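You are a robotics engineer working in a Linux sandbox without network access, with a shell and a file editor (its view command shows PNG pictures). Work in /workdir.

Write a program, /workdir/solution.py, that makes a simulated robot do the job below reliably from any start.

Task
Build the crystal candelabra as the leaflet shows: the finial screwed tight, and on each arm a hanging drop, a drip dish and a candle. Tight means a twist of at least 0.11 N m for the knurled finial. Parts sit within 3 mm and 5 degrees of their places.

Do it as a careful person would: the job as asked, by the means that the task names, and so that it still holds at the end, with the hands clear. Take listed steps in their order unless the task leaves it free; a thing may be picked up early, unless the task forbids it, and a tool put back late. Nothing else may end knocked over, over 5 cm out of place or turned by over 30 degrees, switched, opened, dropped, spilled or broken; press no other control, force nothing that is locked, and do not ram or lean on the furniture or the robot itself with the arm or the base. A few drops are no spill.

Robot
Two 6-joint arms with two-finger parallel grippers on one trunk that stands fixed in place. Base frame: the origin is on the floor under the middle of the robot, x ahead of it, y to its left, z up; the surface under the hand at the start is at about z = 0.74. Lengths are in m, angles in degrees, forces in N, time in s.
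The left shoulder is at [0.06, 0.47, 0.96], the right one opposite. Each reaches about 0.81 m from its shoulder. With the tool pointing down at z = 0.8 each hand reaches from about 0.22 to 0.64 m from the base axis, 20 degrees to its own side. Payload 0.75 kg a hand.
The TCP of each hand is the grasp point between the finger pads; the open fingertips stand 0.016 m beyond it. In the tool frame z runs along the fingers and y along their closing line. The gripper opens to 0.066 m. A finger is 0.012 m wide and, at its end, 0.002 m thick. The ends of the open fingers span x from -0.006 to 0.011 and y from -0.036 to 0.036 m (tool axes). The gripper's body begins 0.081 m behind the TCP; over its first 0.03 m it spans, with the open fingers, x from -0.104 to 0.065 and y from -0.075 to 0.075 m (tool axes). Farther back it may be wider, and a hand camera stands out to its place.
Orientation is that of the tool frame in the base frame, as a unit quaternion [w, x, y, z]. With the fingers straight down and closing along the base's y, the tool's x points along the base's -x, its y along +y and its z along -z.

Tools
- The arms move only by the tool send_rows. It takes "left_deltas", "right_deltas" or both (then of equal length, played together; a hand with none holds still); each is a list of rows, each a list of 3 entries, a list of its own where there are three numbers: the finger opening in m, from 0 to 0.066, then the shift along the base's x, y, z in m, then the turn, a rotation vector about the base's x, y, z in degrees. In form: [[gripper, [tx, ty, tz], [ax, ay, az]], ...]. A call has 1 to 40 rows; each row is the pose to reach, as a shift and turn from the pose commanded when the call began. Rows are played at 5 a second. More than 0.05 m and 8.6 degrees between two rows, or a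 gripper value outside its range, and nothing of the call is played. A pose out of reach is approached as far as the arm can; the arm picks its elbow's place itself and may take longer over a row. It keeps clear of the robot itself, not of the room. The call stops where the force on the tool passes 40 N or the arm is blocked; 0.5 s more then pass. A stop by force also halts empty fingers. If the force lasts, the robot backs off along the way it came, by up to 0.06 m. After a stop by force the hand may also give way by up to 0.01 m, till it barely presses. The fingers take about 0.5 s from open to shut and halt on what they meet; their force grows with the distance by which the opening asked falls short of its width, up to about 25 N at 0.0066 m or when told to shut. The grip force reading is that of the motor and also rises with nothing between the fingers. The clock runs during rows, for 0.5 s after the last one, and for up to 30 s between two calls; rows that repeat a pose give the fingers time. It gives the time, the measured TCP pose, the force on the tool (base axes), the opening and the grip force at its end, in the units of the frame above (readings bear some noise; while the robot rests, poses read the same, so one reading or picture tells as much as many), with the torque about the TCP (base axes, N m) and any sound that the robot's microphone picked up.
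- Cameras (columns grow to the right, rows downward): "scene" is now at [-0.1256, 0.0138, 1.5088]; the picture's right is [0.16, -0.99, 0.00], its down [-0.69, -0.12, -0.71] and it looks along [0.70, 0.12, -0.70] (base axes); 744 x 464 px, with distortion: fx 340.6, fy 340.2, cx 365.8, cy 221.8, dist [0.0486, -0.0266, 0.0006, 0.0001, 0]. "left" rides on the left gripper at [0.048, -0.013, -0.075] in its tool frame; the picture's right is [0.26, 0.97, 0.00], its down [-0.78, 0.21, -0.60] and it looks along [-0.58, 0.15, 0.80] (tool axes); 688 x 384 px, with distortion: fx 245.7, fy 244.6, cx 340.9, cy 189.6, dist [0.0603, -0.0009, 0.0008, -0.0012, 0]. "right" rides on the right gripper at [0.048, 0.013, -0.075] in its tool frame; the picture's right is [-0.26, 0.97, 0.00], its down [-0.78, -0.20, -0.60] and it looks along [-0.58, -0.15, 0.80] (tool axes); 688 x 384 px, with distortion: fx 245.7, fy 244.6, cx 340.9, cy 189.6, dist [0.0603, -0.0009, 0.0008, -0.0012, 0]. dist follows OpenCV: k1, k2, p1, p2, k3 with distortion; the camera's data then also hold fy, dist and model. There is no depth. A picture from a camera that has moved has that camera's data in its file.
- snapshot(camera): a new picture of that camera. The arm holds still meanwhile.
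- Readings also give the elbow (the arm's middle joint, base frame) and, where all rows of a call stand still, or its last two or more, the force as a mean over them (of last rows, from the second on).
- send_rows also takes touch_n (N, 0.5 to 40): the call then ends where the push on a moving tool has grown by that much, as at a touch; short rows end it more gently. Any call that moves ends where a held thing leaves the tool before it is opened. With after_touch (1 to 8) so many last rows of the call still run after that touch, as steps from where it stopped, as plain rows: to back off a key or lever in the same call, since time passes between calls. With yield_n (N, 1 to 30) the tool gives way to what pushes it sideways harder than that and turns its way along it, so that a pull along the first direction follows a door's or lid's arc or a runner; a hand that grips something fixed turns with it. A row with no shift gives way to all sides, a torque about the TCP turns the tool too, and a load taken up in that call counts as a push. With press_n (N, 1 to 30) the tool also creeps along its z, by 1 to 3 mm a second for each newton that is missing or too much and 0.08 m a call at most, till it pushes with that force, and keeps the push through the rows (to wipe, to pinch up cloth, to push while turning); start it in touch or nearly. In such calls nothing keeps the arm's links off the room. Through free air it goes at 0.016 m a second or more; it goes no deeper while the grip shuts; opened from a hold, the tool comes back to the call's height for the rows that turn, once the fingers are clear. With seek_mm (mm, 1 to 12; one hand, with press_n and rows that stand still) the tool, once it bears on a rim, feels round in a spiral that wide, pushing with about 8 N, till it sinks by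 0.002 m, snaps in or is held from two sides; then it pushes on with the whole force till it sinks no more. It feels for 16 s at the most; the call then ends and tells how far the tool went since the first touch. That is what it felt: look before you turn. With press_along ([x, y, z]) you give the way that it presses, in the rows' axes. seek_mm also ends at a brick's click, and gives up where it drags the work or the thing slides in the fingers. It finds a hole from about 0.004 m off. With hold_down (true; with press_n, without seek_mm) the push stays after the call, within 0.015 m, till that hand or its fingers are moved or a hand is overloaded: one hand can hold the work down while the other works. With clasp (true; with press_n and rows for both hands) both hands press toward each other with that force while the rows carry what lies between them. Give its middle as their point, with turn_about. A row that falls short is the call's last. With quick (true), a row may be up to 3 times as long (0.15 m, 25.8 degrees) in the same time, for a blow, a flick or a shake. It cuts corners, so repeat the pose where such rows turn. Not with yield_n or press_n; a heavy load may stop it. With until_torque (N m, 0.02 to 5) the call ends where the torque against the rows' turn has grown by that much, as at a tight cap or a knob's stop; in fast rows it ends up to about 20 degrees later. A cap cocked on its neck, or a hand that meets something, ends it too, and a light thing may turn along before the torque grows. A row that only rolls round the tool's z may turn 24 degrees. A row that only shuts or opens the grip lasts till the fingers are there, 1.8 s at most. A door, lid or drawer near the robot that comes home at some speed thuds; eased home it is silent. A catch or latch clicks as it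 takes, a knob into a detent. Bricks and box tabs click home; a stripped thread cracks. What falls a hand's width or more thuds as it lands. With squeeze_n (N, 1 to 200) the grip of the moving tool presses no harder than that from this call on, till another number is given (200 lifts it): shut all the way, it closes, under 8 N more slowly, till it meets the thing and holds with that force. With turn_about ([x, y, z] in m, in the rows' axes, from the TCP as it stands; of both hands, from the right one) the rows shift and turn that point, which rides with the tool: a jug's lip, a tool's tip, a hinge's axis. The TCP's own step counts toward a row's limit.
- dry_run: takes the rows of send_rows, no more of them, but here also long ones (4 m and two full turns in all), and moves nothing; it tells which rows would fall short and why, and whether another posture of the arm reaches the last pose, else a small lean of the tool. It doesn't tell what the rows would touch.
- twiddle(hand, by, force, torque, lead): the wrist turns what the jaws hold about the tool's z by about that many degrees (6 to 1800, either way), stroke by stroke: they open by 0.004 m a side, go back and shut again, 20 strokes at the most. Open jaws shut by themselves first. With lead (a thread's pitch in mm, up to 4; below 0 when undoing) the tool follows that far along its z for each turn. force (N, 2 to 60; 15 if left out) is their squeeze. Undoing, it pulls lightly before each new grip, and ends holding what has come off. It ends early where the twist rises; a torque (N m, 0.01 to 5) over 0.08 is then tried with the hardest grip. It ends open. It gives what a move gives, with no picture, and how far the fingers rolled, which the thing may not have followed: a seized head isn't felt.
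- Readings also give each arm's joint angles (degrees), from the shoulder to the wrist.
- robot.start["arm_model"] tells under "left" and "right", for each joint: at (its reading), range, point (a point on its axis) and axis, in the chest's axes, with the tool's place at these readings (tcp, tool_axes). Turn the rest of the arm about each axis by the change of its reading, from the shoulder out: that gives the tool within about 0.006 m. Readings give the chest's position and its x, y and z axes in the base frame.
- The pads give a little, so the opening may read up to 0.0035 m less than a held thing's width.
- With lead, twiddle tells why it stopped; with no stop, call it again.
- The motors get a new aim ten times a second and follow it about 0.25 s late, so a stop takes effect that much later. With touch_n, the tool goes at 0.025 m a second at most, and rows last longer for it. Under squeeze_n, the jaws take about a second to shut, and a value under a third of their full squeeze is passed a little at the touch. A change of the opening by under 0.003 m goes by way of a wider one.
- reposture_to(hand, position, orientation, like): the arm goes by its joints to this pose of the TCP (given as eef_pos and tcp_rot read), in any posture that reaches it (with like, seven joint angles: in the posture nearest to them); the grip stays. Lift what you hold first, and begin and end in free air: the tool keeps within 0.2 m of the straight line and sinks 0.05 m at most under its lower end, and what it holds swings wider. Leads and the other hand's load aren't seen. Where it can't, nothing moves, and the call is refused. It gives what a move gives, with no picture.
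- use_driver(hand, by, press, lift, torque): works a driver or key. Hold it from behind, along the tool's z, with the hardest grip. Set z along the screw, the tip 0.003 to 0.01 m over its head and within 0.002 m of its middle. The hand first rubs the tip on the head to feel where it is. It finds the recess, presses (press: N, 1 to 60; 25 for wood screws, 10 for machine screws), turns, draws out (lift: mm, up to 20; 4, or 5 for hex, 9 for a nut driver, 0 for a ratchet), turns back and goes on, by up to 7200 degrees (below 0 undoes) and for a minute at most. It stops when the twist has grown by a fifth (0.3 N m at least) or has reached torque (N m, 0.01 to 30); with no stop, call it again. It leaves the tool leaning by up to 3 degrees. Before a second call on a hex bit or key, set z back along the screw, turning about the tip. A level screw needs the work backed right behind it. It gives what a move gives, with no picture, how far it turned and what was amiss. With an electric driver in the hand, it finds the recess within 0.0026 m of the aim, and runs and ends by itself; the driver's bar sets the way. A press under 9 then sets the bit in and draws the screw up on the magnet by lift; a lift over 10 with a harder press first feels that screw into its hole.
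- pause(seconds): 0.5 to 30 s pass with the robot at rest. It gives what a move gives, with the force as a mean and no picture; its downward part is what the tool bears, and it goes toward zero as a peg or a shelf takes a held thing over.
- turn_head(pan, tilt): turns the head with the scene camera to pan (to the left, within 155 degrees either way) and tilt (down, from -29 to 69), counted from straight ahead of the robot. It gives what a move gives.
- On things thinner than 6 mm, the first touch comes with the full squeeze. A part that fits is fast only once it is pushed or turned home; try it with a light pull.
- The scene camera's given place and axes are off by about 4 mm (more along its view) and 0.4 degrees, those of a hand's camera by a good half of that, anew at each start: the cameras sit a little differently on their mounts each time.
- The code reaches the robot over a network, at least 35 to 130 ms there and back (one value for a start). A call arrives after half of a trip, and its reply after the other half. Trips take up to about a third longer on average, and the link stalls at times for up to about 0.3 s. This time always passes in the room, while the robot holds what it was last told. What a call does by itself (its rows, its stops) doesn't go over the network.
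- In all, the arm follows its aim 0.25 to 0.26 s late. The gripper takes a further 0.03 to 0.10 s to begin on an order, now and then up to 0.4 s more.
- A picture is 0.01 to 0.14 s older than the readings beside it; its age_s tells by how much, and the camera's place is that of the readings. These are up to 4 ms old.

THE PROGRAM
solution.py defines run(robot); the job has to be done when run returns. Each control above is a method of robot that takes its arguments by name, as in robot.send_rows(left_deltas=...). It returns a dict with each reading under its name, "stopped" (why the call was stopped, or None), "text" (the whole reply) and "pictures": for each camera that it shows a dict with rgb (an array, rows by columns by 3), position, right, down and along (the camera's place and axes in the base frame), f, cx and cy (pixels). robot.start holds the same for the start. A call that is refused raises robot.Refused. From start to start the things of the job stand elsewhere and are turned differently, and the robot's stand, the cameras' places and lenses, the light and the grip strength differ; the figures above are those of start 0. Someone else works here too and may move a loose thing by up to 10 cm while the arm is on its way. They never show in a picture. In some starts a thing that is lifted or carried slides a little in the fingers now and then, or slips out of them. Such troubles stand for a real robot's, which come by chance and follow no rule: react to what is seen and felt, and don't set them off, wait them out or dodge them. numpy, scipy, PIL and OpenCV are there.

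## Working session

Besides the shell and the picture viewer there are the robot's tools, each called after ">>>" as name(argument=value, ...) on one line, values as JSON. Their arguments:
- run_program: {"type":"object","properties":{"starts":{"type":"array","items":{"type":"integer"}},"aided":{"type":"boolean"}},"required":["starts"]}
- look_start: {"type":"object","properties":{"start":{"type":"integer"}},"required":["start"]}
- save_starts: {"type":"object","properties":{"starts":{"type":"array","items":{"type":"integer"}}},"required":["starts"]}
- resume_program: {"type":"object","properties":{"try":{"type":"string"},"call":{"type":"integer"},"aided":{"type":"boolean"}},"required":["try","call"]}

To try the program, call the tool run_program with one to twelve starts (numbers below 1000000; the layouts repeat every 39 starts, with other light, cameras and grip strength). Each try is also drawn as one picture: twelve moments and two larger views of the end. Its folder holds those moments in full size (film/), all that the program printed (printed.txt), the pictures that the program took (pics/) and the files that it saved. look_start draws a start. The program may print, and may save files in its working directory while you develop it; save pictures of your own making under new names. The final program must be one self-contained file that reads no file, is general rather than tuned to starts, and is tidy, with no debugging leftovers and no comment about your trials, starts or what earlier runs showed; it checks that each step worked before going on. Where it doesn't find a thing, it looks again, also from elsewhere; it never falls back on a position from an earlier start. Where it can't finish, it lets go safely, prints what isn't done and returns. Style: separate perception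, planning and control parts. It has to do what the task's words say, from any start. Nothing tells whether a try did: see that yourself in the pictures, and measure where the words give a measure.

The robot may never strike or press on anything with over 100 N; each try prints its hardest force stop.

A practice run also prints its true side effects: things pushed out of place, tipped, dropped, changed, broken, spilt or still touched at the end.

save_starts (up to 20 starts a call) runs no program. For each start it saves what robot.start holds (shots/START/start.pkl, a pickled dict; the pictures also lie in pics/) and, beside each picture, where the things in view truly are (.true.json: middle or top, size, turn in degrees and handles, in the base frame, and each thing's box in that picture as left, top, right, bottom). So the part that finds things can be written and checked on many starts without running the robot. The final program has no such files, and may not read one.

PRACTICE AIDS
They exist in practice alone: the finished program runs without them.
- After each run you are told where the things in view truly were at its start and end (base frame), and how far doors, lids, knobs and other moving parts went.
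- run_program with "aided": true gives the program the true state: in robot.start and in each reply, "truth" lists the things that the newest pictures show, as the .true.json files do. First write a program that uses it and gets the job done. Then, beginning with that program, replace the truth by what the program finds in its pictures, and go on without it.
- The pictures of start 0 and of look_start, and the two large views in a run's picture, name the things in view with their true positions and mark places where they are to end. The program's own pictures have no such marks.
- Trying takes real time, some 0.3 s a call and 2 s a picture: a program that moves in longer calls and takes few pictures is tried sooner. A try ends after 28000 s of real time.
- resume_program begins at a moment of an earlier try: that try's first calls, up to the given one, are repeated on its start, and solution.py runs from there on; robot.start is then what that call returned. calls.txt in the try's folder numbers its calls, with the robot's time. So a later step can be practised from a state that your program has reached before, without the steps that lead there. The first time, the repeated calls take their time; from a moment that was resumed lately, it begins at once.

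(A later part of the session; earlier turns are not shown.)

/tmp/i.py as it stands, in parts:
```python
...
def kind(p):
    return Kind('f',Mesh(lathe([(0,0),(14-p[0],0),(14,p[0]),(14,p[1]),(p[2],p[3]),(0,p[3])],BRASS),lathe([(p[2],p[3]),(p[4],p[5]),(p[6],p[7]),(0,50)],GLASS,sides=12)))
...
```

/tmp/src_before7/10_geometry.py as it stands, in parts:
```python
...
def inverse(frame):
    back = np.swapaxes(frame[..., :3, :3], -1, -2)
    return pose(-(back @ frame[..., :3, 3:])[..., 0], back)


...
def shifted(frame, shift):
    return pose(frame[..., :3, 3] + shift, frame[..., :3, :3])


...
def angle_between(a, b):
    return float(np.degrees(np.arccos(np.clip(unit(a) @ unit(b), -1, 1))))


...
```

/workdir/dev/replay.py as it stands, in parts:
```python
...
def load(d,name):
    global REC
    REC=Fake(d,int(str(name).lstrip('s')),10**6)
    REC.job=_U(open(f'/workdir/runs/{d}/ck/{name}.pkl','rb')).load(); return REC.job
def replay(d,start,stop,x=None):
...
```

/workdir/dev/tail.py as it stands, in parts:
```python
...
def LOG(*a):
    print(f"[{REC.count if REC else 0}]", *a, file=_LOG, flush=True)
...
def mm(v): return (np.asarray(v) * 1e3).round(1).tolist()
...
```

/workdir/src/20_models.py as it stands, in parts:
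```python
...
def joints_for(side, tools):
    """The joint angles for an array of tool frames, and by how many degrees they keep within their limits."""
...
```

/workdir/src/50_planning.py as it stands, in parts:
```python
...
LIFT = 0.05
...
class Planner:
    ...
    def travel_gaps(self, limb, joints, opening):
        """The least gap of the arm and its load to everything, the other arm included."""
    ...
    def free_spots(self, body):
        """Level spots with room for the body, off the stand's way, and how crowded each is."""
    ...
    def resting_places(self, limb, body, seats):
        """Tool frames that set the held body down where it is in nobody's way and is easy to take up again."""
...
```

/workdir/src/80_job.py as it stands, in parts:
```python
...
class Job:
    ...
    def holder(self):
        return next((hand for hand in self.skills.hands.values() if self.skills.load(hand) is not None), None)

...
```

```bash
cd /workdir; cat src/50_planning.py | tail -n +331; sed -n 305,376p src/70_skills.py
```

```text
        return [min(row, key=lambda choice: choice.cost) for row in zip(*options)]

    def worth(self, kind, seats, solids, passes=2):
        """For each limb and grasp, the cost still to come once the part is held so, with up to so many hand-overs."""
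        direct = {limb: np.array([choice.cost for choice in self.placings(limb, kind, kind.grasps, seats, solids)])
                  for limb in self.world.limbs.values()}

        def by_handover(later):
            chosen = np.r_[np.argsort(later)[:20], np.argsort(later)[20:120:4]]
            return HANDOVER_COST + kind.costs + np.min([np.where(kind.partners(k), later[k], np.inf) for k in chosen], axis=0)
        worth = direct
        for _ in range(passes):
            worth = {limb: np.minimum(direct[limb], by_handover(worth[self.other(limb)])) for limb in direct}
        return worth

    def picks(self, bodies, solids, worth=None):
        """Ways to take up one of these loose parts, as (choice, body), the cheapest first; worth tells what each leads to."""
        options = []
        for method in (self.pickings, self.tight_pickings):
            for body, limb in itertools.product(bodies, self.world.limbs.values()):
                others = [solid for solid in solids if solid[1] is not body.local]
                for choice, later in zip(method(limb, body, others), worth[limb] if worth else body.kind.costs):
                    if np.isfinite(choice.cost):
                        choice.cost += min(later, RELAY_COST) + self.grudge(choice, body)
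                        options.append((choice, body))
            if min_cost(options) < RELAY_COST + 2 * bool(worth) - 2:
                break
        return sorted(options, key=lambda option: option[0].cost)

    def best_picks(self, bodies, seats):
        """Ways to take up one of these loose parts for one of the seats, if any."""
        solids = self.solids(skip=bodies if len(bodies) == 1 else ())
        return self.picks(bodies, self.solids(), seats and self.worth(bodies[0].kind, seats, solids))

    def hindrances(self, cost, targets):
        """The loose parts near the targets that are better moved aside; cost(solids) rates the move that they hinder."""
        apart = lambda body: min(length(body.middle - target.middle) for target in targets)
        skip = sorted([body for body in self.loose(*PARTS) if body not in targets and apart(body) < 0.24], key=apart, reverse=True)
        now = cost(self.solids())
        best = cost(self.solids(skip=skip)) if now > CLEARING_COST + 3 else now
        if not best + CLEARING_COST < now:
            return []
        for body in list(skip):
            without = cost(self.solids(skip=[other for other in skip if other is not body]))
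            if without < best + CLEARING_COST:
                skip.remove(body)
                best = without
        return skip

    def hindering(self, bodies):
        """The loose parts to be moved aside before one of these can be taken up."""
        return self.hindrances(lambda solids: min_cost(self.picks(bodies, solids)), bodies)

    def later_solids(self, kind):
        """The boards, and as much of the candelabra as will be there when this kind of part has its turn."""
        return ([(body.kind, body.frame) for body in self.world.all(ARM_BOARD, CANDLE_BOARD)]
                + [solid for solid in finished(self.site) if solid[0] not in PARTS[PARTS.index(kind) + (kind.count > 1):]])

    def overshadowed(self):
        """The loose parts that can be taken up now, and will be hard to get at under the candelabra."""
        return [body for body in self.loose(*PARTS) if length((body.middle - self.site[:3, 3])[:2]) < 0.2
                and min_cost(self.picks([body], self.later_solids(body.kind))) > RELAY_COST
                and min_cost(self.picks([body], self.solids())) < RELAY_COST]

    def grudge(self, choice, body):
        """A cost for each earlier failure with much the same tool frame on this kind of part."""
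        return sum(1.5 for kind, tool in self.failures if kind is body.kind and length(tool[:3, 3] - choice.tool[:3, 3]) < 0.02
                   and tool[:3, 2] @ choice.tool[:3, 2] > 0.95 and abs(tool[:3, 1] @ choice.tool[:3, 1]) > 0.9)

    def mendings(self, seat):
        """Ways to grip the part on a seat so as to work it in again, as (choice, part), the cheapest first."""
        kind, solids = seat.kind, [(body.kind, body.frame) for body in self.world.bodies if body is not seat.part]
        choices = [choice for limb in self.world.limbs.values()
                   for choice in self.placings(limb, kind, kind.grasps, [replace(seat, local=seat.part.local)], solids)]
        for choice in choices:
            choice.cost += self.grudge(choice, seat.part)
        return [(choice, seat.part) for choice in sorted(choices, key=lambda choice: choice.cost) if np.isfinite(choice.cost)]

    def outlook(self, frame):
        """How hard the hardest seats would be to reach with the stand at this frame."""
        stand = Body(STAND, frame)
        solids = [(body.kind, body.frame) for body in self.world.all(ARM_BOARD, CANDLE_BOARD, CANDLE)]
        solids += [(STAND, frame), (COLUMN, frame @ SEATS[COLUMN])]
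        if self.gaps(apply(frame @ np.array(SOCKETS), ARM.shell), 0, solids[:-2]).min() < 0.02:
            return np.inf

        def cost(kind, local):
            grasps = [SCREWING] if kind is FINIAL else kind.grasps
            return min(choice.cost for limb in self.world.limbs.values()
                       for choice in self.placings(limb, kind, grasps, [Seat(kind, stand, local)], solids))
        total = 3 * cost(FINIAL, SEATS[FINIAL])
        solids += [(ARM, frame @ socket) for socket in SOCKETS]
        return total + sum(cost(kind, socket @ SEATS[kind]) for kind in (DROP, DISH) for socket in SOCKETS)

    def in_the_way(self, stand, goal):
        """The loose parts that the stand would meet on its way to the goal."""
        track = np.linspace(stand.frame[:2, 3], goal[:2, 3], 12)
        return [body for body in self.loose(*PARTS)
                if np.linalg.norm(apply(body.frame, body.kind.shell)[:, None, :2] - track, axis=-1)[:, 1:].min() < FOOT + 0.006]

    def stand_goal(self, stand):
        """Where the stand should be for all seats to be within easy reach."""
        here = self.outlook(stand.frame)
        if here < 9:
            return stand.frame
        boards = self.world.all(ARM_BOARD, CANDLE_BOARD)
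        drops = apply(stand.frame @ np.array(SOCKETS) @ SEATS[DROP] @ pose(short_of(DROP, WAITING)), DROP.shell)
        front = max(FOOT + max(0.245, min(apply(board.frame, board.kind.mesh.vertices)[:, 0].min() for board in boards)),
                    PLATFORM_EDGE + 0.008 + stand.frame[0, 3] - drops[..., 0].min())
        shifts = np.array(list(itertools.product(np.arange(-0.27, 0.061, 0.01), np.arange(-0.15, 0.151, 0.015), [0])))
        places = stand.frame[:3, 3] + shifts
        tracks = stand.frame[:3, 3] + shifts[:, None] * np.linspace(0.25, 1, 7)[:, None]
        beside = np.min([np.linalg.norm(np.maximum(np.abs(apply(inverse(board.frame), tracks)[..., :2]) - BOARD_HALF, 0),
                                        axis=-1).min(1) for board in boards], axis=0) - FOOT
        reach = np.min([np.linalg.norm((places - shoulder(side))[:, :2], axis=1) for side in SIDES], axis=0)
        effort = 5 * np.linalg.norm(shifts, axis=1) + 3 * shortfall(beside, 0.025) + 20 * np.maximum(0.36 - places[:, 0], 0)
        guess = effort + 80 * np.maximum(reach - 0.535, 0) + 25 * np.maximum(places[:, 0] - 0.36, 0)
        chosen = np.flatnonzero((beside > 0.008) & (places[:, 0] > front))
        options = [(here - 2.5, stand.frame)]
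        for k in chosen[np.argsort(guess[chosen])][:40:4]:
            goal = shifted(stand.frame, shifts[k])
            options.append((self.outlook(goal) + effort[k] + 2 * len(self.in_the_way(stand, goal)), goal))
        return min(options, key=lambda option: option[0])[1]

    def stand_holds(self, stand, solids):
        """Ways to grip the stand's stem that last all the way to its site, as (choice, stand), the cheapest first."""
        shift, options = self.site[:3, 3] - stand.frame[:3, 3], []
        tools, solids = gripping(STAND, stand.frame, STAND.grasps), [solid for solid in solids if solid[0] is not STAND]
        stages = [tools, backed(tools, STANDOFF), shifted(tools, shift / 2), shifted(tools, shift + 0.03 * unit(shift)),
                  backed(shifted(tools, shift), STANDOFF)]
        for limb in self.world.limbs.values():
            for choice in self.cheapest(limb, STAND.grasps, self.rate(limb, STAND.grasps, stages, solids), tools):
                if np.isfinite(choice.cost):
                    arm = limb.side, limb.joints_for(choice.tool)[0], PAD
                    lag = np.radians(strain(*arm, DRAG * unit(shift))) @ levers(*arm)
                    choice.cost += self.grudge(choice, stand) + (length(lag) / 0.04) ** 2
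                    options.append((choice, stand))
        return sorted(options, key=lambda option: option[0].cost)

    def free_spots(self, body):
        """Level spots with room for the body, off the stand's way, and how crowded each is."""
        spots = np.array(list(itertools.product(np.arange(0.24, 0.66, 0.025), np.arange(-0.5, 0.51, 0.025), [0])))
        extent = 0.018 if body.kind in (CANDLE, COLUMN) else body.kind.mesh.radius
        patches = spots[:, None] + np.r_[[0 * X], turns_about(2, np.arange(0, 360, 30)) @ X * (extent + 0.006)]
        floors = self.world.floor(patches)
        spots[:, 2], patches[..., 2] = floors[:, 0], floors + 0.02
        track = np.linspace(self.world.all(STAND)[0].frame[:3, 3], self.site[:3, 3], 6)
        beside = np.linalg.norm((spots[:, None] - track)[..., :2], axis=-1).min(1) - extent
        free = ((np.ptp(floors, axis=1) == 0) & self.world.on_the_table(patches).all(1) & (beside > FOOT + 0.04)
                & (self.gaps(patches, 0, self.solids(body.parent)) > 0.012))
        crowding = 3 * shortfall(beside, 0.22) + sum(
            3 * shortfall(np.linalg.norm((spots - other.middle)[:, :2], axis=1), 0.2) ** 2 for other in self.loose(*PARTS))
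        return spots[free], crowding[free]

    def resting_places(self, limb, body, seats):
        """Tool frames that set the held body down where it is in nobody's way and is easy to take up again."""
        kind, (spots, crowding), (turns, doubts) = body.kind, self.free_spots(body), body.kind.steady_turns
        if not len(spots):
            return []
        feet = turns @ kind.mesh.middle * [1, 1, 0] + np.outer((kind.mesh.vertices @ turns[:, 2].T).min(0) - 0.001, Z)
        frames = pose(spots[:, None] - feet, turns)
        tools, solids = frames @ inverse(body.local), self.solids(limb)
        grasps = [Grasp(None, limb.opening, cost) for cost in crowding]
        stages = [tools, backed(tools, 0.025), backed(tools, 0.05), shifted(tools, LIFT * Z)]
        costs = (self.rate(limb, grasps, stages, solids) + doubts).ravel()
        order = np.argsort(costs)[:min(np.isfinite(costs).sum(), 1500)]
        options, worth = [], seats and self.worth(kind, seats, solids)
        later = self.later_solids(kind) + [(other.kind, other.frame) for other in self.loose(*PARTS)]
        for index in order:
            frame = frames.reshape(-1, 4, 4)[index]
            points = apply(frame, kind.shell)
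            if (all(length((frame - other)[:3, 3]) > 0.07 for _, other in options) and np.ptp(self.world.floor(points)) == 0
                    and self.gaps(points[None] + 0.012 * Z, 0, solids)[0] > 0.008):
                options.append((costs[index] + min(min_cost(self.picks([Body(kind, frame)], later, worth)), 30), frame))
                if len(options) == 8:
                    break
        return [frame @ inverse(body.local) for _, frame in sorted(options, key=lambda option: option[0])]

    def handover(self, giver, body, worth):
        """The cheapest way to pass the held body on: the taker's choice and the giver's tool frame, or None."""
        taker, kind, held = self.other(giver), body.kind, inverse(body.local)
        mine = hand_spheres(giver.opening + 0.01)
        mine = np.concatenate([np.c_[apply(backed(held, back), mine[:, :3]), mine[:, 3]] for back in (0, 0.03)])
        options = []
        for index in np.argsort(worth)[:min(120, np.isfinite(worth).sum())]:
            grasp = kind.grasps[index]
            tools, yours = kind.spins @ grasp.frame, hand_spheres(grasp.opening)
            gaps = np.min([sphere_gaps(apply(backed(tools, back), yours[:, :3]), yours[:, 3], mine[:, :3], mine[:, 3])
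                           for back in (0, 0.03)], axis=0)
            costs = worth[index] + 3 * shortfall(gaps, 0.014) ** 2 + 0.5 * (1 + tools[:, :3, 2] @ held[:3, 2])
            options += [(costs[k], index, tools[k]) for k in np.argsort(costs)[:3] if gaps[k] > 0.003]
        best = None
        for cost, index, tool in sorted(options, key=lambda option: option[0])[:40]:
            if best is not None and cost + 0.5 > best[0].cost:
                break
            extra, frame = self.meeting(giver, body, tool, kind.grasps[index])
            if np.isfinite(extra) and (best is None or cost + extra < best[0].cost):
                best = Choice(cost + extra, taker, kind.grasps[index], frame @ tool), frame @ held
        return best

    def meeting(self, giver, body, tool, grasp):
        """Where a part is best held out for the other hand, whose tool is given in the part's frame."""
        taker, held = self.other(giver), inverse(body.local)
        across = unit(held[:3, 2] - tool[:3, 2])
        toward = unit(shoulder(taker.side) - shoulder(giver.side))
        turns = (turns_about(2, np.array([-20, 0, 20]))[:, None, None] @ turns_about(0, np.array([-25, 0, 25]))[:, None]
                 @ turns_about(1, np.arange(0, 360, 30)) @ aligning(across, toward)).reshape(-1, 3, 3)
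        spots = np.array(list(itertools.product((0.36, 0.45), (-0.2, -0.1, 0, 0.1, 0.2), (0.93, 1.02, 1.12))))
        frames = pose(spots[:, None] - turns @ body.kind.mesh.middle, turns).reshape(-1, 4, 4)
        hands = [(giver, held, giver.opening + 0.016), (taker, tool, grasp.opening)]
        solved = [limb.joints_for(np.array([frames @ local, backed(frames @ local, STANDOFF)])) for limb, local, _ in hands]
        room = np.min([np.where(np.abs(joints[1] - joints[0]).max(1) < 35, room.min(0), -1) for joints, room in solved], axis=0)
        costs = 2 * shortfall(room, 20) ** 2 + 2 * (frames[:, 2, 3] - 0.9)
        costs += np.abs(solved[0][0][0] - giver.joints).max(1) / 400
        chosen = np.argsort(np.where(room > 3, costs, np.inf))[:min(150, (room > 3).sum())]
        if not len(chosen):
            return np.inf, None
        solids = self.solids(giver)
        gaps = np.min([self.arm_gaps(limb, joints[:, chosen], opening, solids).min(0)
                       for (limb, _, opening), (joints, _) in zip(hands, solved)]
                      + [self.gaps(apply(frames[chosen], body.kind.shell), 0, solids, self.room)], axis=0)
        costs = np.where(gaps > 0.02, costs[chosen], np.inf)
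        return costs.min(), frames[chosen[costs.argmin()]]

    def screwings(self, finial):
        """For each hand that can, a way to grip the finial from above with the wrist in its middle; the best first."""
        options, tools = [], gripping(FINIAL, finial.frame, [SCREWING])
        for limb in self.world.limbs.values():
            costs = self.rate(limb, [SCREWING], [tools, backed(tools, 0.05)], self.solids(skip=[finial]))
            options += self.cheapest(limb, [SCREWING], costs + np.abs(limb.joints_for(tools)[0][..., 5]) / 100, tools)
        return sorted([choice for choice in options if np.isfinite(choice.cost)], key=lambda choice: choice.cost)

    def roll_range(self, limb, skip):
        """How far the wrist can roll either way, from its middle, without the hand meeting anything."""
        rolls = np.arange(10, 131, 10)
        joints = np.tile(limb.joints, (2, len(rolls), 1))
        joints[..., 5] = [rolls, -rolls]
        free = (self.arm_gaps(limb, joints, 0.045, self.solids(skip=skip)) > 0.008).all(0)
        return max(10 * np.cumprod(free).sum() - 10, 40)

    def viewpoint(self, limb, point, distance, avoid=()):
        """A free posture from which the hand's camera sees the point well, from a new direction; or None."""
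        mount = self.world.cameras[limb.side].local
        leans, turns, rolls = np.meshgrid([10, 25, 40, 55], np.arange(0, 360, 20), np.arange(0, 360, 45))
        turn = turns_about(2, turns.ravel()) @ turns_about(1, 180 - leans.ravel()) @ turns_about(2, rolls.ravel())
        sight = unit(mount[:3, 2] - 0.35 * mount[:3, 1])  # the picture's upper half is free of the fingers
        tools = pose(point - turn @ (mount[:3, 3] + distance * sight), turn)
        joints, room = limb.joints_for(tools)
        sights = turn @ sight
        costs = shortfall(room, 15) + np.abs((joints - limb.joints) * [1, 1, 1, 0.5, 0.5, 0.3]).max(1) / 100
        costs += 3 * np.maximum(sights[:, 2] + 0.8, 0) + sum(4 * ramp(sights @ other, 0.75, 1) for other in avoid)
        chosen = np.argsort(np.where(room > 3, costs, np.inf))[:min(80, (room > 3).sum())]
        if not len(chosen):
            return None
        eyes = apply(tools[chosen], mount[None, :3, 3])
        lines = point + (eyes - point) * np.linspace(0.3, 0.9, 12)[:, None]
        costs = costs[chosen] + 2 * shortfall(self.gaps(lines, 0, self.solids(limb)), 0.015)
        costs = np.where(self.travel_gaps(limb, joints[chosen], WIDE_OPEN) > 0.025, costs, np.inf)
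        return joints[chosen[costs.argmin()]] if np.isfinite(costs.min()) else None
    def leave(self, hand, placing):
        """Lets go of a part on its seat, and looks at it."""
        body, seat = placing.body, placing.seat
        short = max(-placing.offset @ way_in(body.kind) - 0.002, 0)
        self.world.attach(body, seat.base)
        self.world.place(body, seat.rest @ pose(-short * way_in(body.kind)) @ placing.spin, SEATED[body.kind])
        seat.part, body.misses = body, 0
        self.unburden(seat.base)
        self.let_go(hand, min(hand.width + 0.018, WIDE_OPEN))
        seat.done = body in self.look(hand, body) and seat.filled

    def unburden(self, base):
        """An arm that is no longer pushed falls back to its rest."""
        if base.kind is ARM:
            self.world.place(base, min([socket @ DROOP for socket in SOCKETS], key=lambda rest: length(rest - base.local)), AT_REST)

    def watch(self, hand, placing, pushing=False):
        """A look at the held part and its seat; returns whether the part was made out."""
        seen = self.check_load(hand, placing.seat.base if pushing else None)
        if placing.seat.base.root.misses > 1:
            raise Setback("the stand is no longer where it was")
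        return seen

    def withdraw(self, hand, placing):
        """Takes the held part back along its way in."""
        kind = placing.body.kind
        if kind is DROP:
            self.back_off(hand, (WAYS_IN[kind][0, 2] - placing.offset[2]) * Z)
        self.back_off(hand, -placing.way * max(placing.depth + WAITING, 0))
        self.unburden(placing.seat.base)

    def enter(self, hand, placing):
        """Sets the part's leading end on its opening with a light push, and circles until it has slipped in."""
        kind, drift = placing.body.kind, np.zeros(3)
        for attempt in range(5):
            hand.slide(placing.tool(short_of(kind, HOVER)), free=not attempt)
            self.watch(hand, placing)
            if length(placing.aside) > 0.002:
                hand.slide(placing.tool(short_of(kind, HOVER)))
            descent = [placing.tool(short_of(kind, gap)) for gap in np.linspace(HOVER, 0, 4)[1:]]
            radii = np.r_[0, np.linspace(0.6, 2.8 + 0.4 * attempt, 31), 1.5, 0] * MM
            tools = descent + list(shifted(descent[-1], spiral(placing.way, radii) - drift))
            forces = FEELS[kind] * np.r_[0, 0, 0, np.linspace(0.75, 1.25, 32), 1.5, 1.75]
            hand.press(tools, placing.tip, np.outer(forces, placing.way))
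            self.watch(hand, placing, True)
            entered = length(placing.aside) < 0.003 + min(max(placing.depth - 0.003, 0), 0.005) and placing.depth > 0.0016
            if entered and (kind is not FINIAL or attempt > 1):
                return
            drift = np.clip(drift + 0.6 * placing.aside, -0.003, 0.003)
            if not self.lift_off(hand, placing) and kind is FINIAL:
                return
        raise Setback(f"the {kind.name} does not find its opening")

    def lift_off(self, hand, placing):
        """Draws the part back a little; returns whether it came along, which it does not once a thread holds it."""
        start, far = hand.limb.frame, max(placing.depth, 0.002) + HOVER
        hand.slide(shifted(start, -far * placing.way), free=False)
        self.unburden(placing.seat.base)
        return (start - hand.limb.frame)[:3, 3] @ placing.way > 0.55 * far

    def insert(self, hand, placing):
        """Works the part in stride by stride, circling a little so that it does not jam, and pushes it onto its seat."""
        kind, stalls = placing.body.kind, 0
        full = length(np.subtract(*WAYS_IN[kind]))
        while True:
            start = min(placing.depth, full - 0.002)
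            goal = full if full - start < 1.3 * STRIDES[kind] else start + STRIDES[kind]
            depths = np.linspace(start, goal, 10 + int((goal - start) / 0.006) + 9 * stalls)
            tools = np.array([placing.tool(short_of(kind, -depth)) for depth in depths])
            radii = (1.2 + 0.6 * stalls) * MM * np.minimum(np.arange(len(depths))[::-1] / 2, 1)
            forces = np.linspace(0.75 * FEELS[kind], PUSHES[kind] if goal == full else FEELS[kind], len(depths)) * (1 + stalls / 2)
            hand.press(shifted(tools, spiral(placing.way, radii)), placing.tip, np.outer(forces, placing.way))
```

```bash
cd /workdir; cat src/60_control.py; cat dev/rf.py dev/replay.py dev/tr.py dev/lib.py; for s in 3 6 9 19 26; do echo "== $s"; grep -n -m1 -B8 "no arm finds" runs/022_start$s/log.txt | cut -c1-170; done
```

```text
# ======================================================================================================================
# Control
# ======================================================================================================================


class Setback(Exception):
    """A step did not work out; the job looks again and tries anew."""


def tool_reading(reply, side):
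    return pose(reply[f"{side}_eef_pos"], Rotation.from_quat(np.roll(reply[f"{side}_tcp_rot"], -1)).as_matrix())


def posture_reading(reply, side):
    return joints_for(side, tool_reading(reply, side))[0], reply[f"{side}_opening"]


class Friction:
    """Where each joint comes to rest: off its command by a bias, and short of it by a dead band. Learns as it goes."""

    def __init__(self, side):
        self.side, self.learnt = side, np.zeros((6, 2))
        self.covariance = np.tile(np.diag([0.15, 0.06]) ** 2, (6, 1, 1))

    def values(self, joints):
        tool = forward(self.side, joints)
        reach = length((tool[:3, 3] - HAND / 2 * tool[:3, 2] - shoulder(self.side))[:2])
        bands = np.array([0.17, 0.4 + 1.6 * reach, 0.45, 0.18, 0.27, 0.18])
        return np.array([0, 2.7 * reach, 0.4, 0, 0, 0]) + self.learnt[:, 0], bands * (1 + np.clip(self.learnt[:, 1], -0.4, 0.4))

    def lead(self, joints, directions=0):
        """How far beyond its goal the command must lie for joints that move in these directions."""
        biases, bands = self.values(joints)
        return directions * bands - biases

    def learn(self, joints, directions, leads, travel):
        surprises, bands = leads - self.lead(joints, directions), self.values(joints)[1]
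        for joint, band in enumerate(bands):
            self.covariance[joint] += np.diag([0.2 * band, 0.05]) ** 2 * (0.02 + min(travel / 30, 2))
            if directions[joint] and abs(surprises[joint]) < 0.5 + band:
                row = np.array([-1, directions[joint] * band])
                gain = self.covariance[joint] @ row / (row @ self.covariance[joint] @ row + 0.07 ** 2)
                self.learnt[joint] += gain * surprises[joint]
                self.covariance[joint] -= np.outer(gain, row @ self.covariance[joint])


class Hand:
    """Moves one arm along joint paths and to precise frames, and works its gripper."""

    def __init__(self, rig, side):
        self.rig, self.side, self.limb = rig, side, rig.world.limbs[side]
        self.command, self.opening, self.friction = self.limb.joints, WIDE_OPEN, Friction(side)
        self.grasp, self.width = None, 0.0  # how the fingers last shut on something, and their opening then
        self.troubles = 0  # setbacks with what they hold
        start = rig.robot.start
        rig.world.mount_camera(side, inverse(tool_reading(start, side)) @ given_frame(start["pictures"][side]))

    def play(self, commands, **options):
        """Sends joint commands as rows; returns why the robot stopped, or None."""
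        frames, reason = list(forward(self.side, np.array(commands))), None
        while frames and reason is None:
            origin, rows = forward(self.side, self.command), []
            while frames and len(rows) < 40 and (not rows or length(rows[-1][2]) < 140):
                step = difference(frames.pop(0), origin)
                rows.append([float(self.opening), step[:3].tolist(), np.degrees(step[3:]).tolist()])
            reply = self.rig.call("send_rows", **{f"{self.side}_deltas": rows}, **options)
            self.command, reason = commands[-len(frames) - 1], reply["stopped"]
            if reason is not None or "commanded pose is now" in reply["text"]:
                self.jump(self.limb.joints + self.friction.lead(self.limb.joints))
        return reason

    def jump(self, joints):
        """Goes through free air by an absolute command, after which the command is known for sure."""
        tool, self.command = forward(self.side, joints), self.limb.joints
        self.rig.call("reposture_to", hand=self.side, position=tool[:3, 3].tolist(), like=np.insert(joints, 2, 0).tolist(),
                      orientation=np.roll(Rotation.from_matrix(tool[:3, :3]).as_quat(), 1).tolist())
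        self.command = joints

    def follow(self, path, pace=0.035, free=True):
        """Leads the joints through the postures, at most pace metres a row, allowing for their friction."""
        start = last = self.limb.joints
        commands, directions, runs, lead = [self.command], np.zeros(6), np.zeros(6), self.friction.lead
        for goal in path:
            way = np.where(np.abs(goal - last) > 0.01, np.sign(goal - last), directions)
            if (way != directions).any():
                commands += between(self.side, commands[-1], last + lead(last, 0.8 * way), 0.04)
            runs, directions = np.where(way == directions, runs, 0) + np.abs(goal - last), way
            commands += between(self.side, last + lead(last, way), goal + lead(goal, way), pace)
            last = goal
        reason = self.play(commands[1:] + commands[-1:] * 2 + [last + lead(last)])
        if reason is not None:
            raise Setback(f"the {self.side} arm stopped: {reason}")
        if free:
            moved = directions * (self.limb.joints - last) + runs > 0.05
            self.friction.learn(last, directions * moved, commands[-1] - self.limb.joints, np.abs(last - start).max())

    def slide(self, tool, pace=0.008, free=True):
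        """Moves the true tool along a straight line to this frame."""
        start = self.limb.frame
        step = difference(tool, start)
        count = 1 + int(max(length(step[:3]) / 0.016, length(step[3:]) / 0.1))
        path, room = self.limb.joints_for(np.array([nudged(start, step * k / count) for k in range(1, count + 1)]))
        if room.min() < -3.5 or np.abs(np.diff(np.r_[[self.limb.joints], path], axis=0)).max() > 30:
            raise Setback(f"the {self.side} arm cannot reach along the line")
        self.follow(path, pace, free)

    def miss(self, tool, point=PAD):
        """How far a point of the tool is from where it would be with the tool at that frame."""
        return apply(self.limb.frame, point) - apply(tool, point)

    def settle(self, tool, tolerance, point=PAD, loose=np.zeros(3)):
        """Brings a point of the tool to its place; errors along the loose direction count less."""
        for _ in range(2):
            error = self.miss(tool, point)
            if length(error - 0.7 * loose * (error @ loose)) < tolerance and length(difference(self.limb.frame, tool)[3:]) < 0.014:
                return
            self.slide(tool)

    def press(self, tools, point, forces):
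        """Leads the tool through close-lying frames while a point of its load pushes with a force at each."""
        tools = [turned_about(tool, rotation(np.cross(tool[:3, :3] @ (point - PAD), force) / PAD_STIFFNESS), apply(tool, PAD))
                 for tool, force in zip(tools, forces)]
        path, room = self.limb.joints_for(np.array(tools))
        if room.min() < -3.5 or np.abs(np.diff(np.r_[[self.limb.joints], path], axis=0)).max() > 30:
            raise Setback(f"the {self.side} arm cannot reach along the line")
        aims = path + [strain(self.side, joints, point, force) for joints, force in zip(path, forces)]
        ways = np.clip(np.gradient(np.r_[[self.limb.joints], aims], axis=0)[1:] / 0.04, -1, 1)
        commands = [aim + self.friction.lead(joints, way) for aim, joints, way in zip(aims, path, ways)]
        steps = zip([self.command] + commands, commands + commands[-1:])
        reason = self.play([row for start, goal in steps for row in between(self.side, start, goal, 0.02)])
        if reason is not None:
            raise Setback(f"the {self.side} arm stopped: {reason}")

    def haul(self, tool, force):
        """Draws a heavy thing toward this tool frame, with a force to spare for its friction; True if the arm stopped."""
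        goal, room = self.limb.joints_for(tool)
        if room < -3.5:
            raise Setback(f"the {self.side} arm cannot pull any farther")
        aim = goal + strain(self.side, goal, PAD, force)
        command = aim + self.friction.lead(goal, np.clip((goal - self.limb.joints) / 0.3, -1, 1))
        return self.play(between(self.side, self.command, command, 0.007)) is not None

    def roll(self, degrees, pace=8, **options):
        """Turns the wrist alone, clockwise as the hand sees it; returns why it stopped early, or None."""
        turns = np.linspace(0, degrees * handedness(self.side), int(abs(degrees) / pace) + 2)[1:]
        return self.play(list(self.command + np.outer(turns, np.eye(6)[5])), **options)

    def rest(self):
        """Takes the pull off the joints, so that nothing springs when the fingers open."""
        self.play(between(self.side, self.command, self.limb.joints + self.friction.lead(self.limb.joints), 0.02))

    def grip(self, opening, **options):
        self.opening = opening
        self.play([self.command] * 2, **options)


def between(side, start, goal, pace):
    """Postures from start to goal, so close that the tool moves at most pace metres and 6 degrees between two."""
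    frames = forward(side, np.linspace(start, goal, 9))
    steps = np.array([difference(b, a) for a, b in zip(frames, frames[1:])])
    rows = 8 * max(np.linalg.norm(steps[:, :3], axis=1).max() / pace, np.linalg.norm(steps[:, 3:], axis=1).max() / 0.1,
                   np.abs(goal - start).max() / 80)
    return list(np.linspace(start, goal, int(np.ceil(rows)) + 1)[1:]) or [goal]


class Rig:
    """The robot's calls, with every reading passed on to the world estimate."""

    def __init__(self, robot):
        self.robot = robot
        self.world = World({side: posture_reading(robot.start, side) for side in SIDES})
        self.hands = {side: Hand(self, side) for side in SIDES}

    def call(self, name, **arguments):
        try:
            reply = getattr(self.robot, name)(**arguments)
        except self.robot.Refused as refusal:
            raise Setback(f"the robot refused a move ({refusal})") from refusal
        self.world.set_postures({side: posture_reading(reply, side) for side in SIDES})
        return reply

    def picture(self, camera):
        data = self.robot.snapshot(camera=camera)["pictures"][camera]
        if camera not in self.world.cameras:
            self.world.mount_camera(camera, given_frame(data))
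        return Picture(camera, data, self.world.postures())
import sys; sys.path.insert(0,'/workdir/dev'); A=sys.argv[1:]; sys.argv=['x']
exec(open('/workdir/dev/dry.py').read().replace("__name__=='__main__'","0"))
for f in A or sorted(glob.glob('/tmp/rf/*')):
    p,limb,goal,opening=_U(open(f,'rb')).load(); p.random=rnd=np.random.default_rng(0); t=time.time()
    g=p.travel_gaps(limb,np.array([limb.joints,goal]),opening); held=p.held_by(limb)
    tr=[p.way_out(limb,e,opening,rnd) for e in (limb.joints,goal)]
    path=p.route(limb,goal,opening)
    builtins.print(f[8:],limb.side,held and held.kind.name,mm(g),limb.joints.round(),goal.round(),[np.rint(p.travel_gaps(limb,x,opening)*1e3).astype(int).tolist() if len(x) else [] for x in tr],None if path is None else len(path),'%.1fs'%(time.time()-t))
"""python dev/replay.py RUN FROM(checkpoint or 0) TO [picture call numbers] : replays recorded replies offline"""
import sys,os; sys.path.insert(0,'/workdir/dev')
OFFLINE=True
from lib import load_calls,call_picture,mont,NAMES
import glob
for _f in sorted(glob.glob('/workdir/src/[0-9]*.py'))+['/workdir/dev/tail.py']: exec(compile(open(_f).read(),_f,'exec'))
class Done(BaseException): pass
class Fake:
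    class Refused(Exception): pass
    def __init__(s,d,count,stop):
        s.C=load_calls(d); s.base=s.C[0][1].get('count',0); s.start=s.C[0][2]; s.count=count; s.stop=stop; s.last=s.start; s.truth={}
    def __getattr__(s,n):
        def f(**k):
            while True:
                s.count+=1
                if s.count>s.stop or s.count-s.base>=len(s.C): raise Done()
                name,args,o=s.C[s.count-s.base]
                if name==n: break
                if name=='snapshot': s.count-=1; return s.last
                if n=='snapshot': s.last=o; s.job.skills.world.set_postures({x:posture_reading(o,x) for x in SIDES})
            if n=='snapshot':
                c=args['camera']; o=dict(o); o['pictures']={k['camera']:call_picture(None,0,c,o['pictures'][c])}
            else: s.last=o
            return o
        return f
def overlay(view,bodies,scale=2):
    im=cv2.resize(view.picture.rgb[...,::-1],None,fx=scale,fy=scale,interpolation=cv2.INTER_CUBIC)
    for b in bodies:
        if view.may_show(b.kind.mesh,b.frame):
            for u in view.outline(b.kind.mesh,b.frame,b,300).pixels: cv2.circle(im,tuple(int(a) for a in ((u+0.5)*scale-0.5)*4),int(2*scale),(0,0,255) if b.misses else (0,160,0),-1,cv2.LINE_AA,2)
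    im=im[::-1,::-1].copy() if view.picture.camera!='scene' else im
    cv2.putText(im,str(REC.count),(5,40),0,1.4,(255,0,0),3); return im
IMS=[]; WANT=[]
def HOOK(w,p):
    if REC.count in WANT or WANT==[0]: IMS.append(overlay(w.view(p),w.bodies))
def load(d,name):
    global REC
    REC=Fake(d,int(str(name).lstrip('s')),10**6)
    REC.job=_U(open(f'/workdir/runs/{d}/ck/{name}.pkl','rb')).load(); return REC.job
def replay(d,start,stop,x=None):
    global REC
    REC=Fake(d,start,stop)
    try:
        if x:
            exec(open(f'/workdir/dev/{x}.py').read().replace('REC = Rec(robot)','pass').replace('job = Job(REC);','job = REC.job = Job(REC);'),globals()); run(REC); return REC.job
        if start: REC.job=job=_U(open(f'/workdir/runs/{d}/ck/{start}.pkl','rb')).load()
        else: REC.job=job=Job(REC); job.skills.hunt([job.skills.wake()])
        steps(job)
    except Done: pass
    return REC.job
if __name__=='__main__':
    WANT=[int(a) for a in sys.argv[4:]]
    job=replay(sys.argv[1],int(sys.argv[2]),int(sys.argv[3]))
    if IMS: mont(IMS[-12:],1 if len(IMS)<2 else 2 if len(IMS)<7 else 3,scale=1 if len(IMS)<2 else 0.6 if len(IMS)<7 else 0.42)
"""python dev/tr.py RUN FROM TO side name1 name2..: truth of things (nearest to the hand) + readings per call"""
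import sys; sys.path.insert(0,'/workdir/dev')
from lib import *
d,a,b,side=sys.argv[1],int(sys.argv[2]),int(sys.argv[3]),sys.argv[4]
C=load_calls(d); base=C[0][1].get('count',0); p=None
for i in range(a,b+1):
    n,k,o=C[i-base]
    if isinstance(o,str): print(i,n,o); continue
    s=f'{i} {n[:4]}'
    if n!='snapshot':
        p=np.array(o[side+'_eef_pos']); q=posture_reading(o,side)[0]
        s+=f" r{len(k.get(side+'_deltas',[]))} {(p*1e3).round(1).tolist()} q{q.round().astype(int).tolist()} F{np.round(o[side+'_wrist_force']).astype(int).tolist()} o{o[side+'_opening']*1e3:.1f}"
    for w in sys.argv[5:]:
        T=[t for t in o.get('truth') or [] if w in t['name']]
        if T and p is not None:
            t=min(T,key=lambda t:length(t['centre']-p)); s+=f" {w[:4]}{(np.array(t['centre'])*1e3).round().astype(int).tolist()}y{t['yaw']:.0f}t{t['tilt']:.0f}"
    print(s.replace(', ',','))
import glob,sys,pickle,json,time
sys.path.insert(0,'/workdir/dev')
for _f in sorted(glob.glob('/workdir/src/[0-9]*.py')): exec(compile(open(_f).read(),_f,'exec'))
from mont import mont
NAMES={'scroll arm':ARM,'candelabra stand':STAND,'pink glass column':COLUMN,'knurled finial':FINIAL,'pink drip dish':DISH,'cream candle':CANDLE,'crystal drop':DROP,'arm board':ARM_BOARD,'candle board':CANDLE_BOARD}
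def all_truth(s):
    T={}
    for c in ['scene','left','right']:
        for t in json.load(open(f'/workdir/shots/{s}/pics/000_{c}.true.json'))['things']: T[(t['name'],tuple(t['centre']))]=t
    return list(T.values())
def truth_frame(t):
    k=NAMES[t['name']]; R=about(Z,t['yaw']-(30 if k is STAND else 0))
    R=R@(about(Y,t['tilt']) if k is ARM and t['tilt']<8 else about(X,t['tilt']))
    mid={CANDLE:[0,0,0.061],ARM_BOARD:[0,0,.024],CANDLE_BOARD:[0,0,.024]}.get(k,k.mesh.middle)
    return k,pose(np.array(t['centre'])-R@mid,R)
def load_calls(d):
    out=[]; f=open(f'/workdir/runs/{d}/calls.pkl','rb')
    while True:
        try: out.append(pickle.load(f))
        except (EOFError,pickle.UnpicklingError): break
    files=sorted([p for p in glob.glob(f'/workdir/runs/{d}/pics/*.png') if '/000_' not in p],key=lambda p:int(p.split('/')[-1].split('_')[0]))
    snaps=[c for c in out if c[0]=='snapshot']
    for (n,k,o),p in zip(snaps,files[len(files)-len(snaps):] if len(files)>len(snaps)+1 else files):
        assert k['camera'] in p,(p,k); o['pictures'][k['camera']]['file']=p
    return out
def call_picture(d,i,c,data):
    if 'rgb' not in data:
        data=dict(data); data['rgb']=cv2.imread(data['file'])[...,::-1].copy()
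    return data
np.set_printoptions(precision=2,suppress=True,linewidth=200)
== 3
437-[379]   look right arm11:80 stan10:88(1.2,0) arm12:96 drop15:94(4.7,4)
438-[380]   slide err [0.1, 0.7, -0.7] 0.4deg F [-2.4, -0.2, -0.9]
439-[381]   grip 0.0 -> 13.4 33.2
440-[383]   grip 34.7 -> 35.0 0.0
441-[384]   slide err [0.9, -0.1, -2.0] 0.1deg F [2.8, -3.0, -2.0]
442-[385]   look right arm11:82 stan10:93(1.3,0) arm12:80 drop15:86(4.6,12)
443-[387] checkpoint
444-[387] > set_down right  cpu71
445:[387] SETBACK no arm finds a free way there
== 6
338-[319]   look right arm11:81 CB8:95 !stan10:95/c17/s2/n57 arm18:83 drop12:92(3.7,8)
339-[319] checkpoint
340-[319] > find_stand_again stan10 cpu74
341-[320]   look scene AB9:85(1.3,0) CB8:98(3.0,0) !arm18:10/c0/s2/n94 dish22:96 !arm11:45/c18/s0/n74 !arm19:15/c0/s1/n33 !stan10:29/c0/s2/n31 drop12:83(0.3,0) dish24:83 
342-[322]   look scene CB8:98(2.1,0) AB9:84(1.4,0) !arm18:3/c0/s1/n176 !arm11:21/c9/s0/n148 !arm19:12/c7/s0/n160 dish22:95 !stan10:31/c0/s3/n85 drop12:76(2.0,1) !colu20:1
343-[322]   look scene CB8:98(1.6,0) AB9:87(1.6,0) arm19:83(4.6,0) arm11:77(2.1,0) arm18:83(1.3,0) stan10:83(1.9,0) dish22:95 dish24:93 drop12:86(1.2,1) dish21:91 colu20:
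344-[322] stand at [416.4, 148.7] goal [416.4, 148.7]
345-[322] > set_down right cpu78
346:[322] SETBACK no arm finds a free way there
== 9
261-[262]   look left !stan10:77/c25/s0/n35 AB9:100 arm11:88 arm19:81(0.1,0)
262-[262] checkpoint
263-[262] > find_stand_again stan10 cpu66
264-[263]   look scene CB8:96 AB9:90 arm19:87(0.5,0) stan10:89(4.0,2) arm11:83 dish23:94 arm18:89(1.1,0) dish21:91 dish22:89 fini24:93 cand16:89 cand17:79 colu20:100 drop
265-[266]   look scene CB8:97 AB9:89 arm19:85(1.5,0) arm11:88 stan10:86(1.8,0) arm18:82 dish23:93 dish21:88 dish22:88 colu20:97 fini24:93 cand16:86 cand17:79 drop13:86 dr
266-[266]   look scene CB8:97 AB9:89 arm19:86(1.1,0) arm11:87 stan10:89(2.5,0) arm18:83 dish23:93 dish21:88 dish22:88 fini24:93 cand16:86 cand17:79 colu20:97 drop13:86 dr
267-[266] stand at [455.3, 120.6] goal [385.3, 135.6]
268-[266] > set_down left cpu72
269:[266] SETBACK no arm finds a free way there
== 19
493-[442]   look left arm12:80 stan10:74 colu20:97(1.5,1) dish23:73 CB8:86 arm13:72 fini24:100 arm25:80 drop16:77(0.6,1)
494-[443]   slide err [0.2, -0.0, -0.9] 0.3deg F [-9.0, 5.8, -3.4]
495-[444]   grip 0.0 -> 16.5 33.0
496-[446]   grip 34.2 -> 34.9 0.1
497-[447]   slide err [-20.5, 17.0, -39.4] 2.4deg F [10.5, 19.2, -9.8]
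498-[448]   look left arm12:80 colu20:77(1.1,0) CB8:72 dish23:71 arm25:67 stan10:62 fini24:96 drop16:76(2.4,12)
499-[449] checkpoint
500-[449] > set_down left  cpu66
501:[449] SETBACK no arm finds a free way there
== 26
161-[140]   slide err [-1.1, 0.3, -1.1] 0.3deg F [-0.7, 0.3, -1.7]
162-[141]   slide err [-0.7, 0.3, -0.6] 0.1deg F [0.0, 0.5, -2.3]
163-[142]   grip 0.0 -> 35.4 30.7
164-[142] SETBACK the fingers missed the finial
165-[144]   grip 45.5 -> 45.9 0.1
166-[145]   slide err [0.4, -0.5, -2.0] 0.2deg F [6.5, 3.1, -2.4]
167-[145] checkpoint
168-[145] > set_down left  cpu40
169:[145] SETBACK no arm finds a free way there
```

```bash
cd /workdir; export OMP_NUM_THREADS=1 OPENBLAS_NUM_THREADS=1; cat > /tmp/t1.py <<'E'
import sys; sys.argv=['x']
exec(open('/workdir/dev/replay.py').read().replace("__name__=='__main__'","0"))
for d,n in (('022_start3','387'),('022_start6','s322'),('022_start9','s266'),('022_start19','449'),('022_start26','145')):
    job=load(d,n); h=job.holder(); p=job.planner; b=job.skills.load(h)
    sp,cr=p.free_spots(b); pl=p.resting_places(h.limb,b,())
    LOG(d,h.side,b.kind.name,'open',mm(h.limb.opening),len(sp),len(pl),'gap',mm(p.travel_gaps(h.limb,h.limb.joints[None],h.limb.opening)),h.troubles,job.passes,job.site_ready, 'lean',angle_between(inverse(b.local)[:3,2],-Z))
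    for t in pl[:3]:
        j=h.limb.joints_for(shifted(t,LIFT*Z))[0]; LOG('   ',mm(t[:3,3]),j,mm(p.travel_gaps(h.limb,j[None],h.limb.opening)))
E
python /tmp/t1.py; sed -n '/^\[35[0-9]\]/,/^\[387\]/p' runs/022_start3/log.txt | cut -c1-180 | head -50
```

```text
[387] 022_start3 right drop open 13.4 25 0 gap [104.0] 11 2 True lean 51.74002675684224
[322] 022_start6 right drop open 13.6 28 0 gap [63.6] 12 0 False lean 22.292477363414484
[266] 022_start9 left arm open 28.4 0 0 gap [53.9] 12 0 False lean 30.046357964883764
[449] 022_start19 left drop open 16.5 54 0 gap [37.9] 10 3 True lean 86.65350497794125
[145] 022_start26 left finial open 25.2 52 0 gap [10.3] 11 0 True lean 136.90699284264363
[350]   look right CB8:79 dish23:66 drop15:95(1.5,3)
[351]   slide err [1.2, -0.9, 0.9] 0.2deg F [-2.3, 0.5, 0.4]
[352]   look right CB8:79 dish23:66 dish22:73(1.0,2) drop15:94
[353]   slide err [-0.4, -1.1, -0.9] 0.5deg F [0.5, 0.2, 0.0]
[354]   slide err [-0.2, -0.2, -0.7] 0.2deg F [0.2, -0.2, -1.8]
[355]   grip 0.0 -> 13.2 32.8
[356]   slide err [-0.0, -0.6, -3.5] 0.4deg F [1.2, -0.9, -2.9]
[357]   look right CB8:85 dish22:81(1.0,1) drop15:70(2.9,4)
[357] checkpoint
[357] > pass_on right <left c8.3 w18 h0.0 lean120 tool88 at[0.346, -0.084, 1.01]>  cpu69
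[359]   look right arm11:81(1.7,0) stan10:92(1.0,0) arm12:80 cand16:82 drop15:89(9.2,8)
[361] > close_in left drop15 <left c8.3 w18 h0.0 lean120 tool81 at[0.351, -0.074, 1.009]> cpu69
[362]   look left dish23:72(2.2,0) CB8:100 drop15:78(3.4,4)
[363]   slide err [-0.2, 0.5, -0.6] 0.3deg F [-4.6, 4.9, -1.3]
[364]   look left CB8:100 !dish23:81/c96/s0/n27 drop15:73(1.5,2)
[365]   slide err [0.3, -0.5, -1.6] 0.2deg F [-1.8, 1.1, -0.7]
[366]   slide err [1.0, 0.3, -2.1] 0.3deg F [-0.8, 1.4, -1.1]
[367]   slide err [0.8, 0.0, -1.6] 0.2deg F [-0.7, 0.4, -1.7]
[368]   grip 0.0 -> 16.7 33.0
[370]   grip 31.2 -> 31.4 0.0
[371]   slide err [-0.9, 0.8, -0.1] 0.3deg F [-2.2, 0.9, -1.9]
[372]   look left CB8:100 drop15:68(3.4,2)
[373] checkpoint
[373] > pass_on left <right c4.7 w15 h0.0 lean60 tool90 at[0.385, -0.127, 1.04]>  cpu70
[375]   look left CB8:100 drop15:60(0.7,0)
[376] > close_in right drop15 <right c4.7 w15 h0.0 lean60 tool92 at[0.387, -0.127, 1.038]> cpu70
[377]   look right cand16:86 drop15:88(5.7,6)
[378]   slide err [0.4, -0.0, 0.0] 0.2deg F [-3.2, -1.9, -0.4]
[379]   look right arm11:80 stan10:88(1.2,0) arm12:96 drop15:94(4.7,4)
[380]   slide err [0.1, 0.7, -0.7] 0.4deg F [-2.4, -0.2, -0.9]
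[381]   grip 0.0 -> 13.4 33.2
[383]   grip 34.7 -> 35.0 0.0
[384]   slide err [0.9, -0.1, -2.0] 0.1deg F [2.8, -3.0, -2.0]
[385]   look right arm11:82 stan10:93(1.3,0) arm12:80 drop15:86(4.6,12)
[387] checkpoint
```

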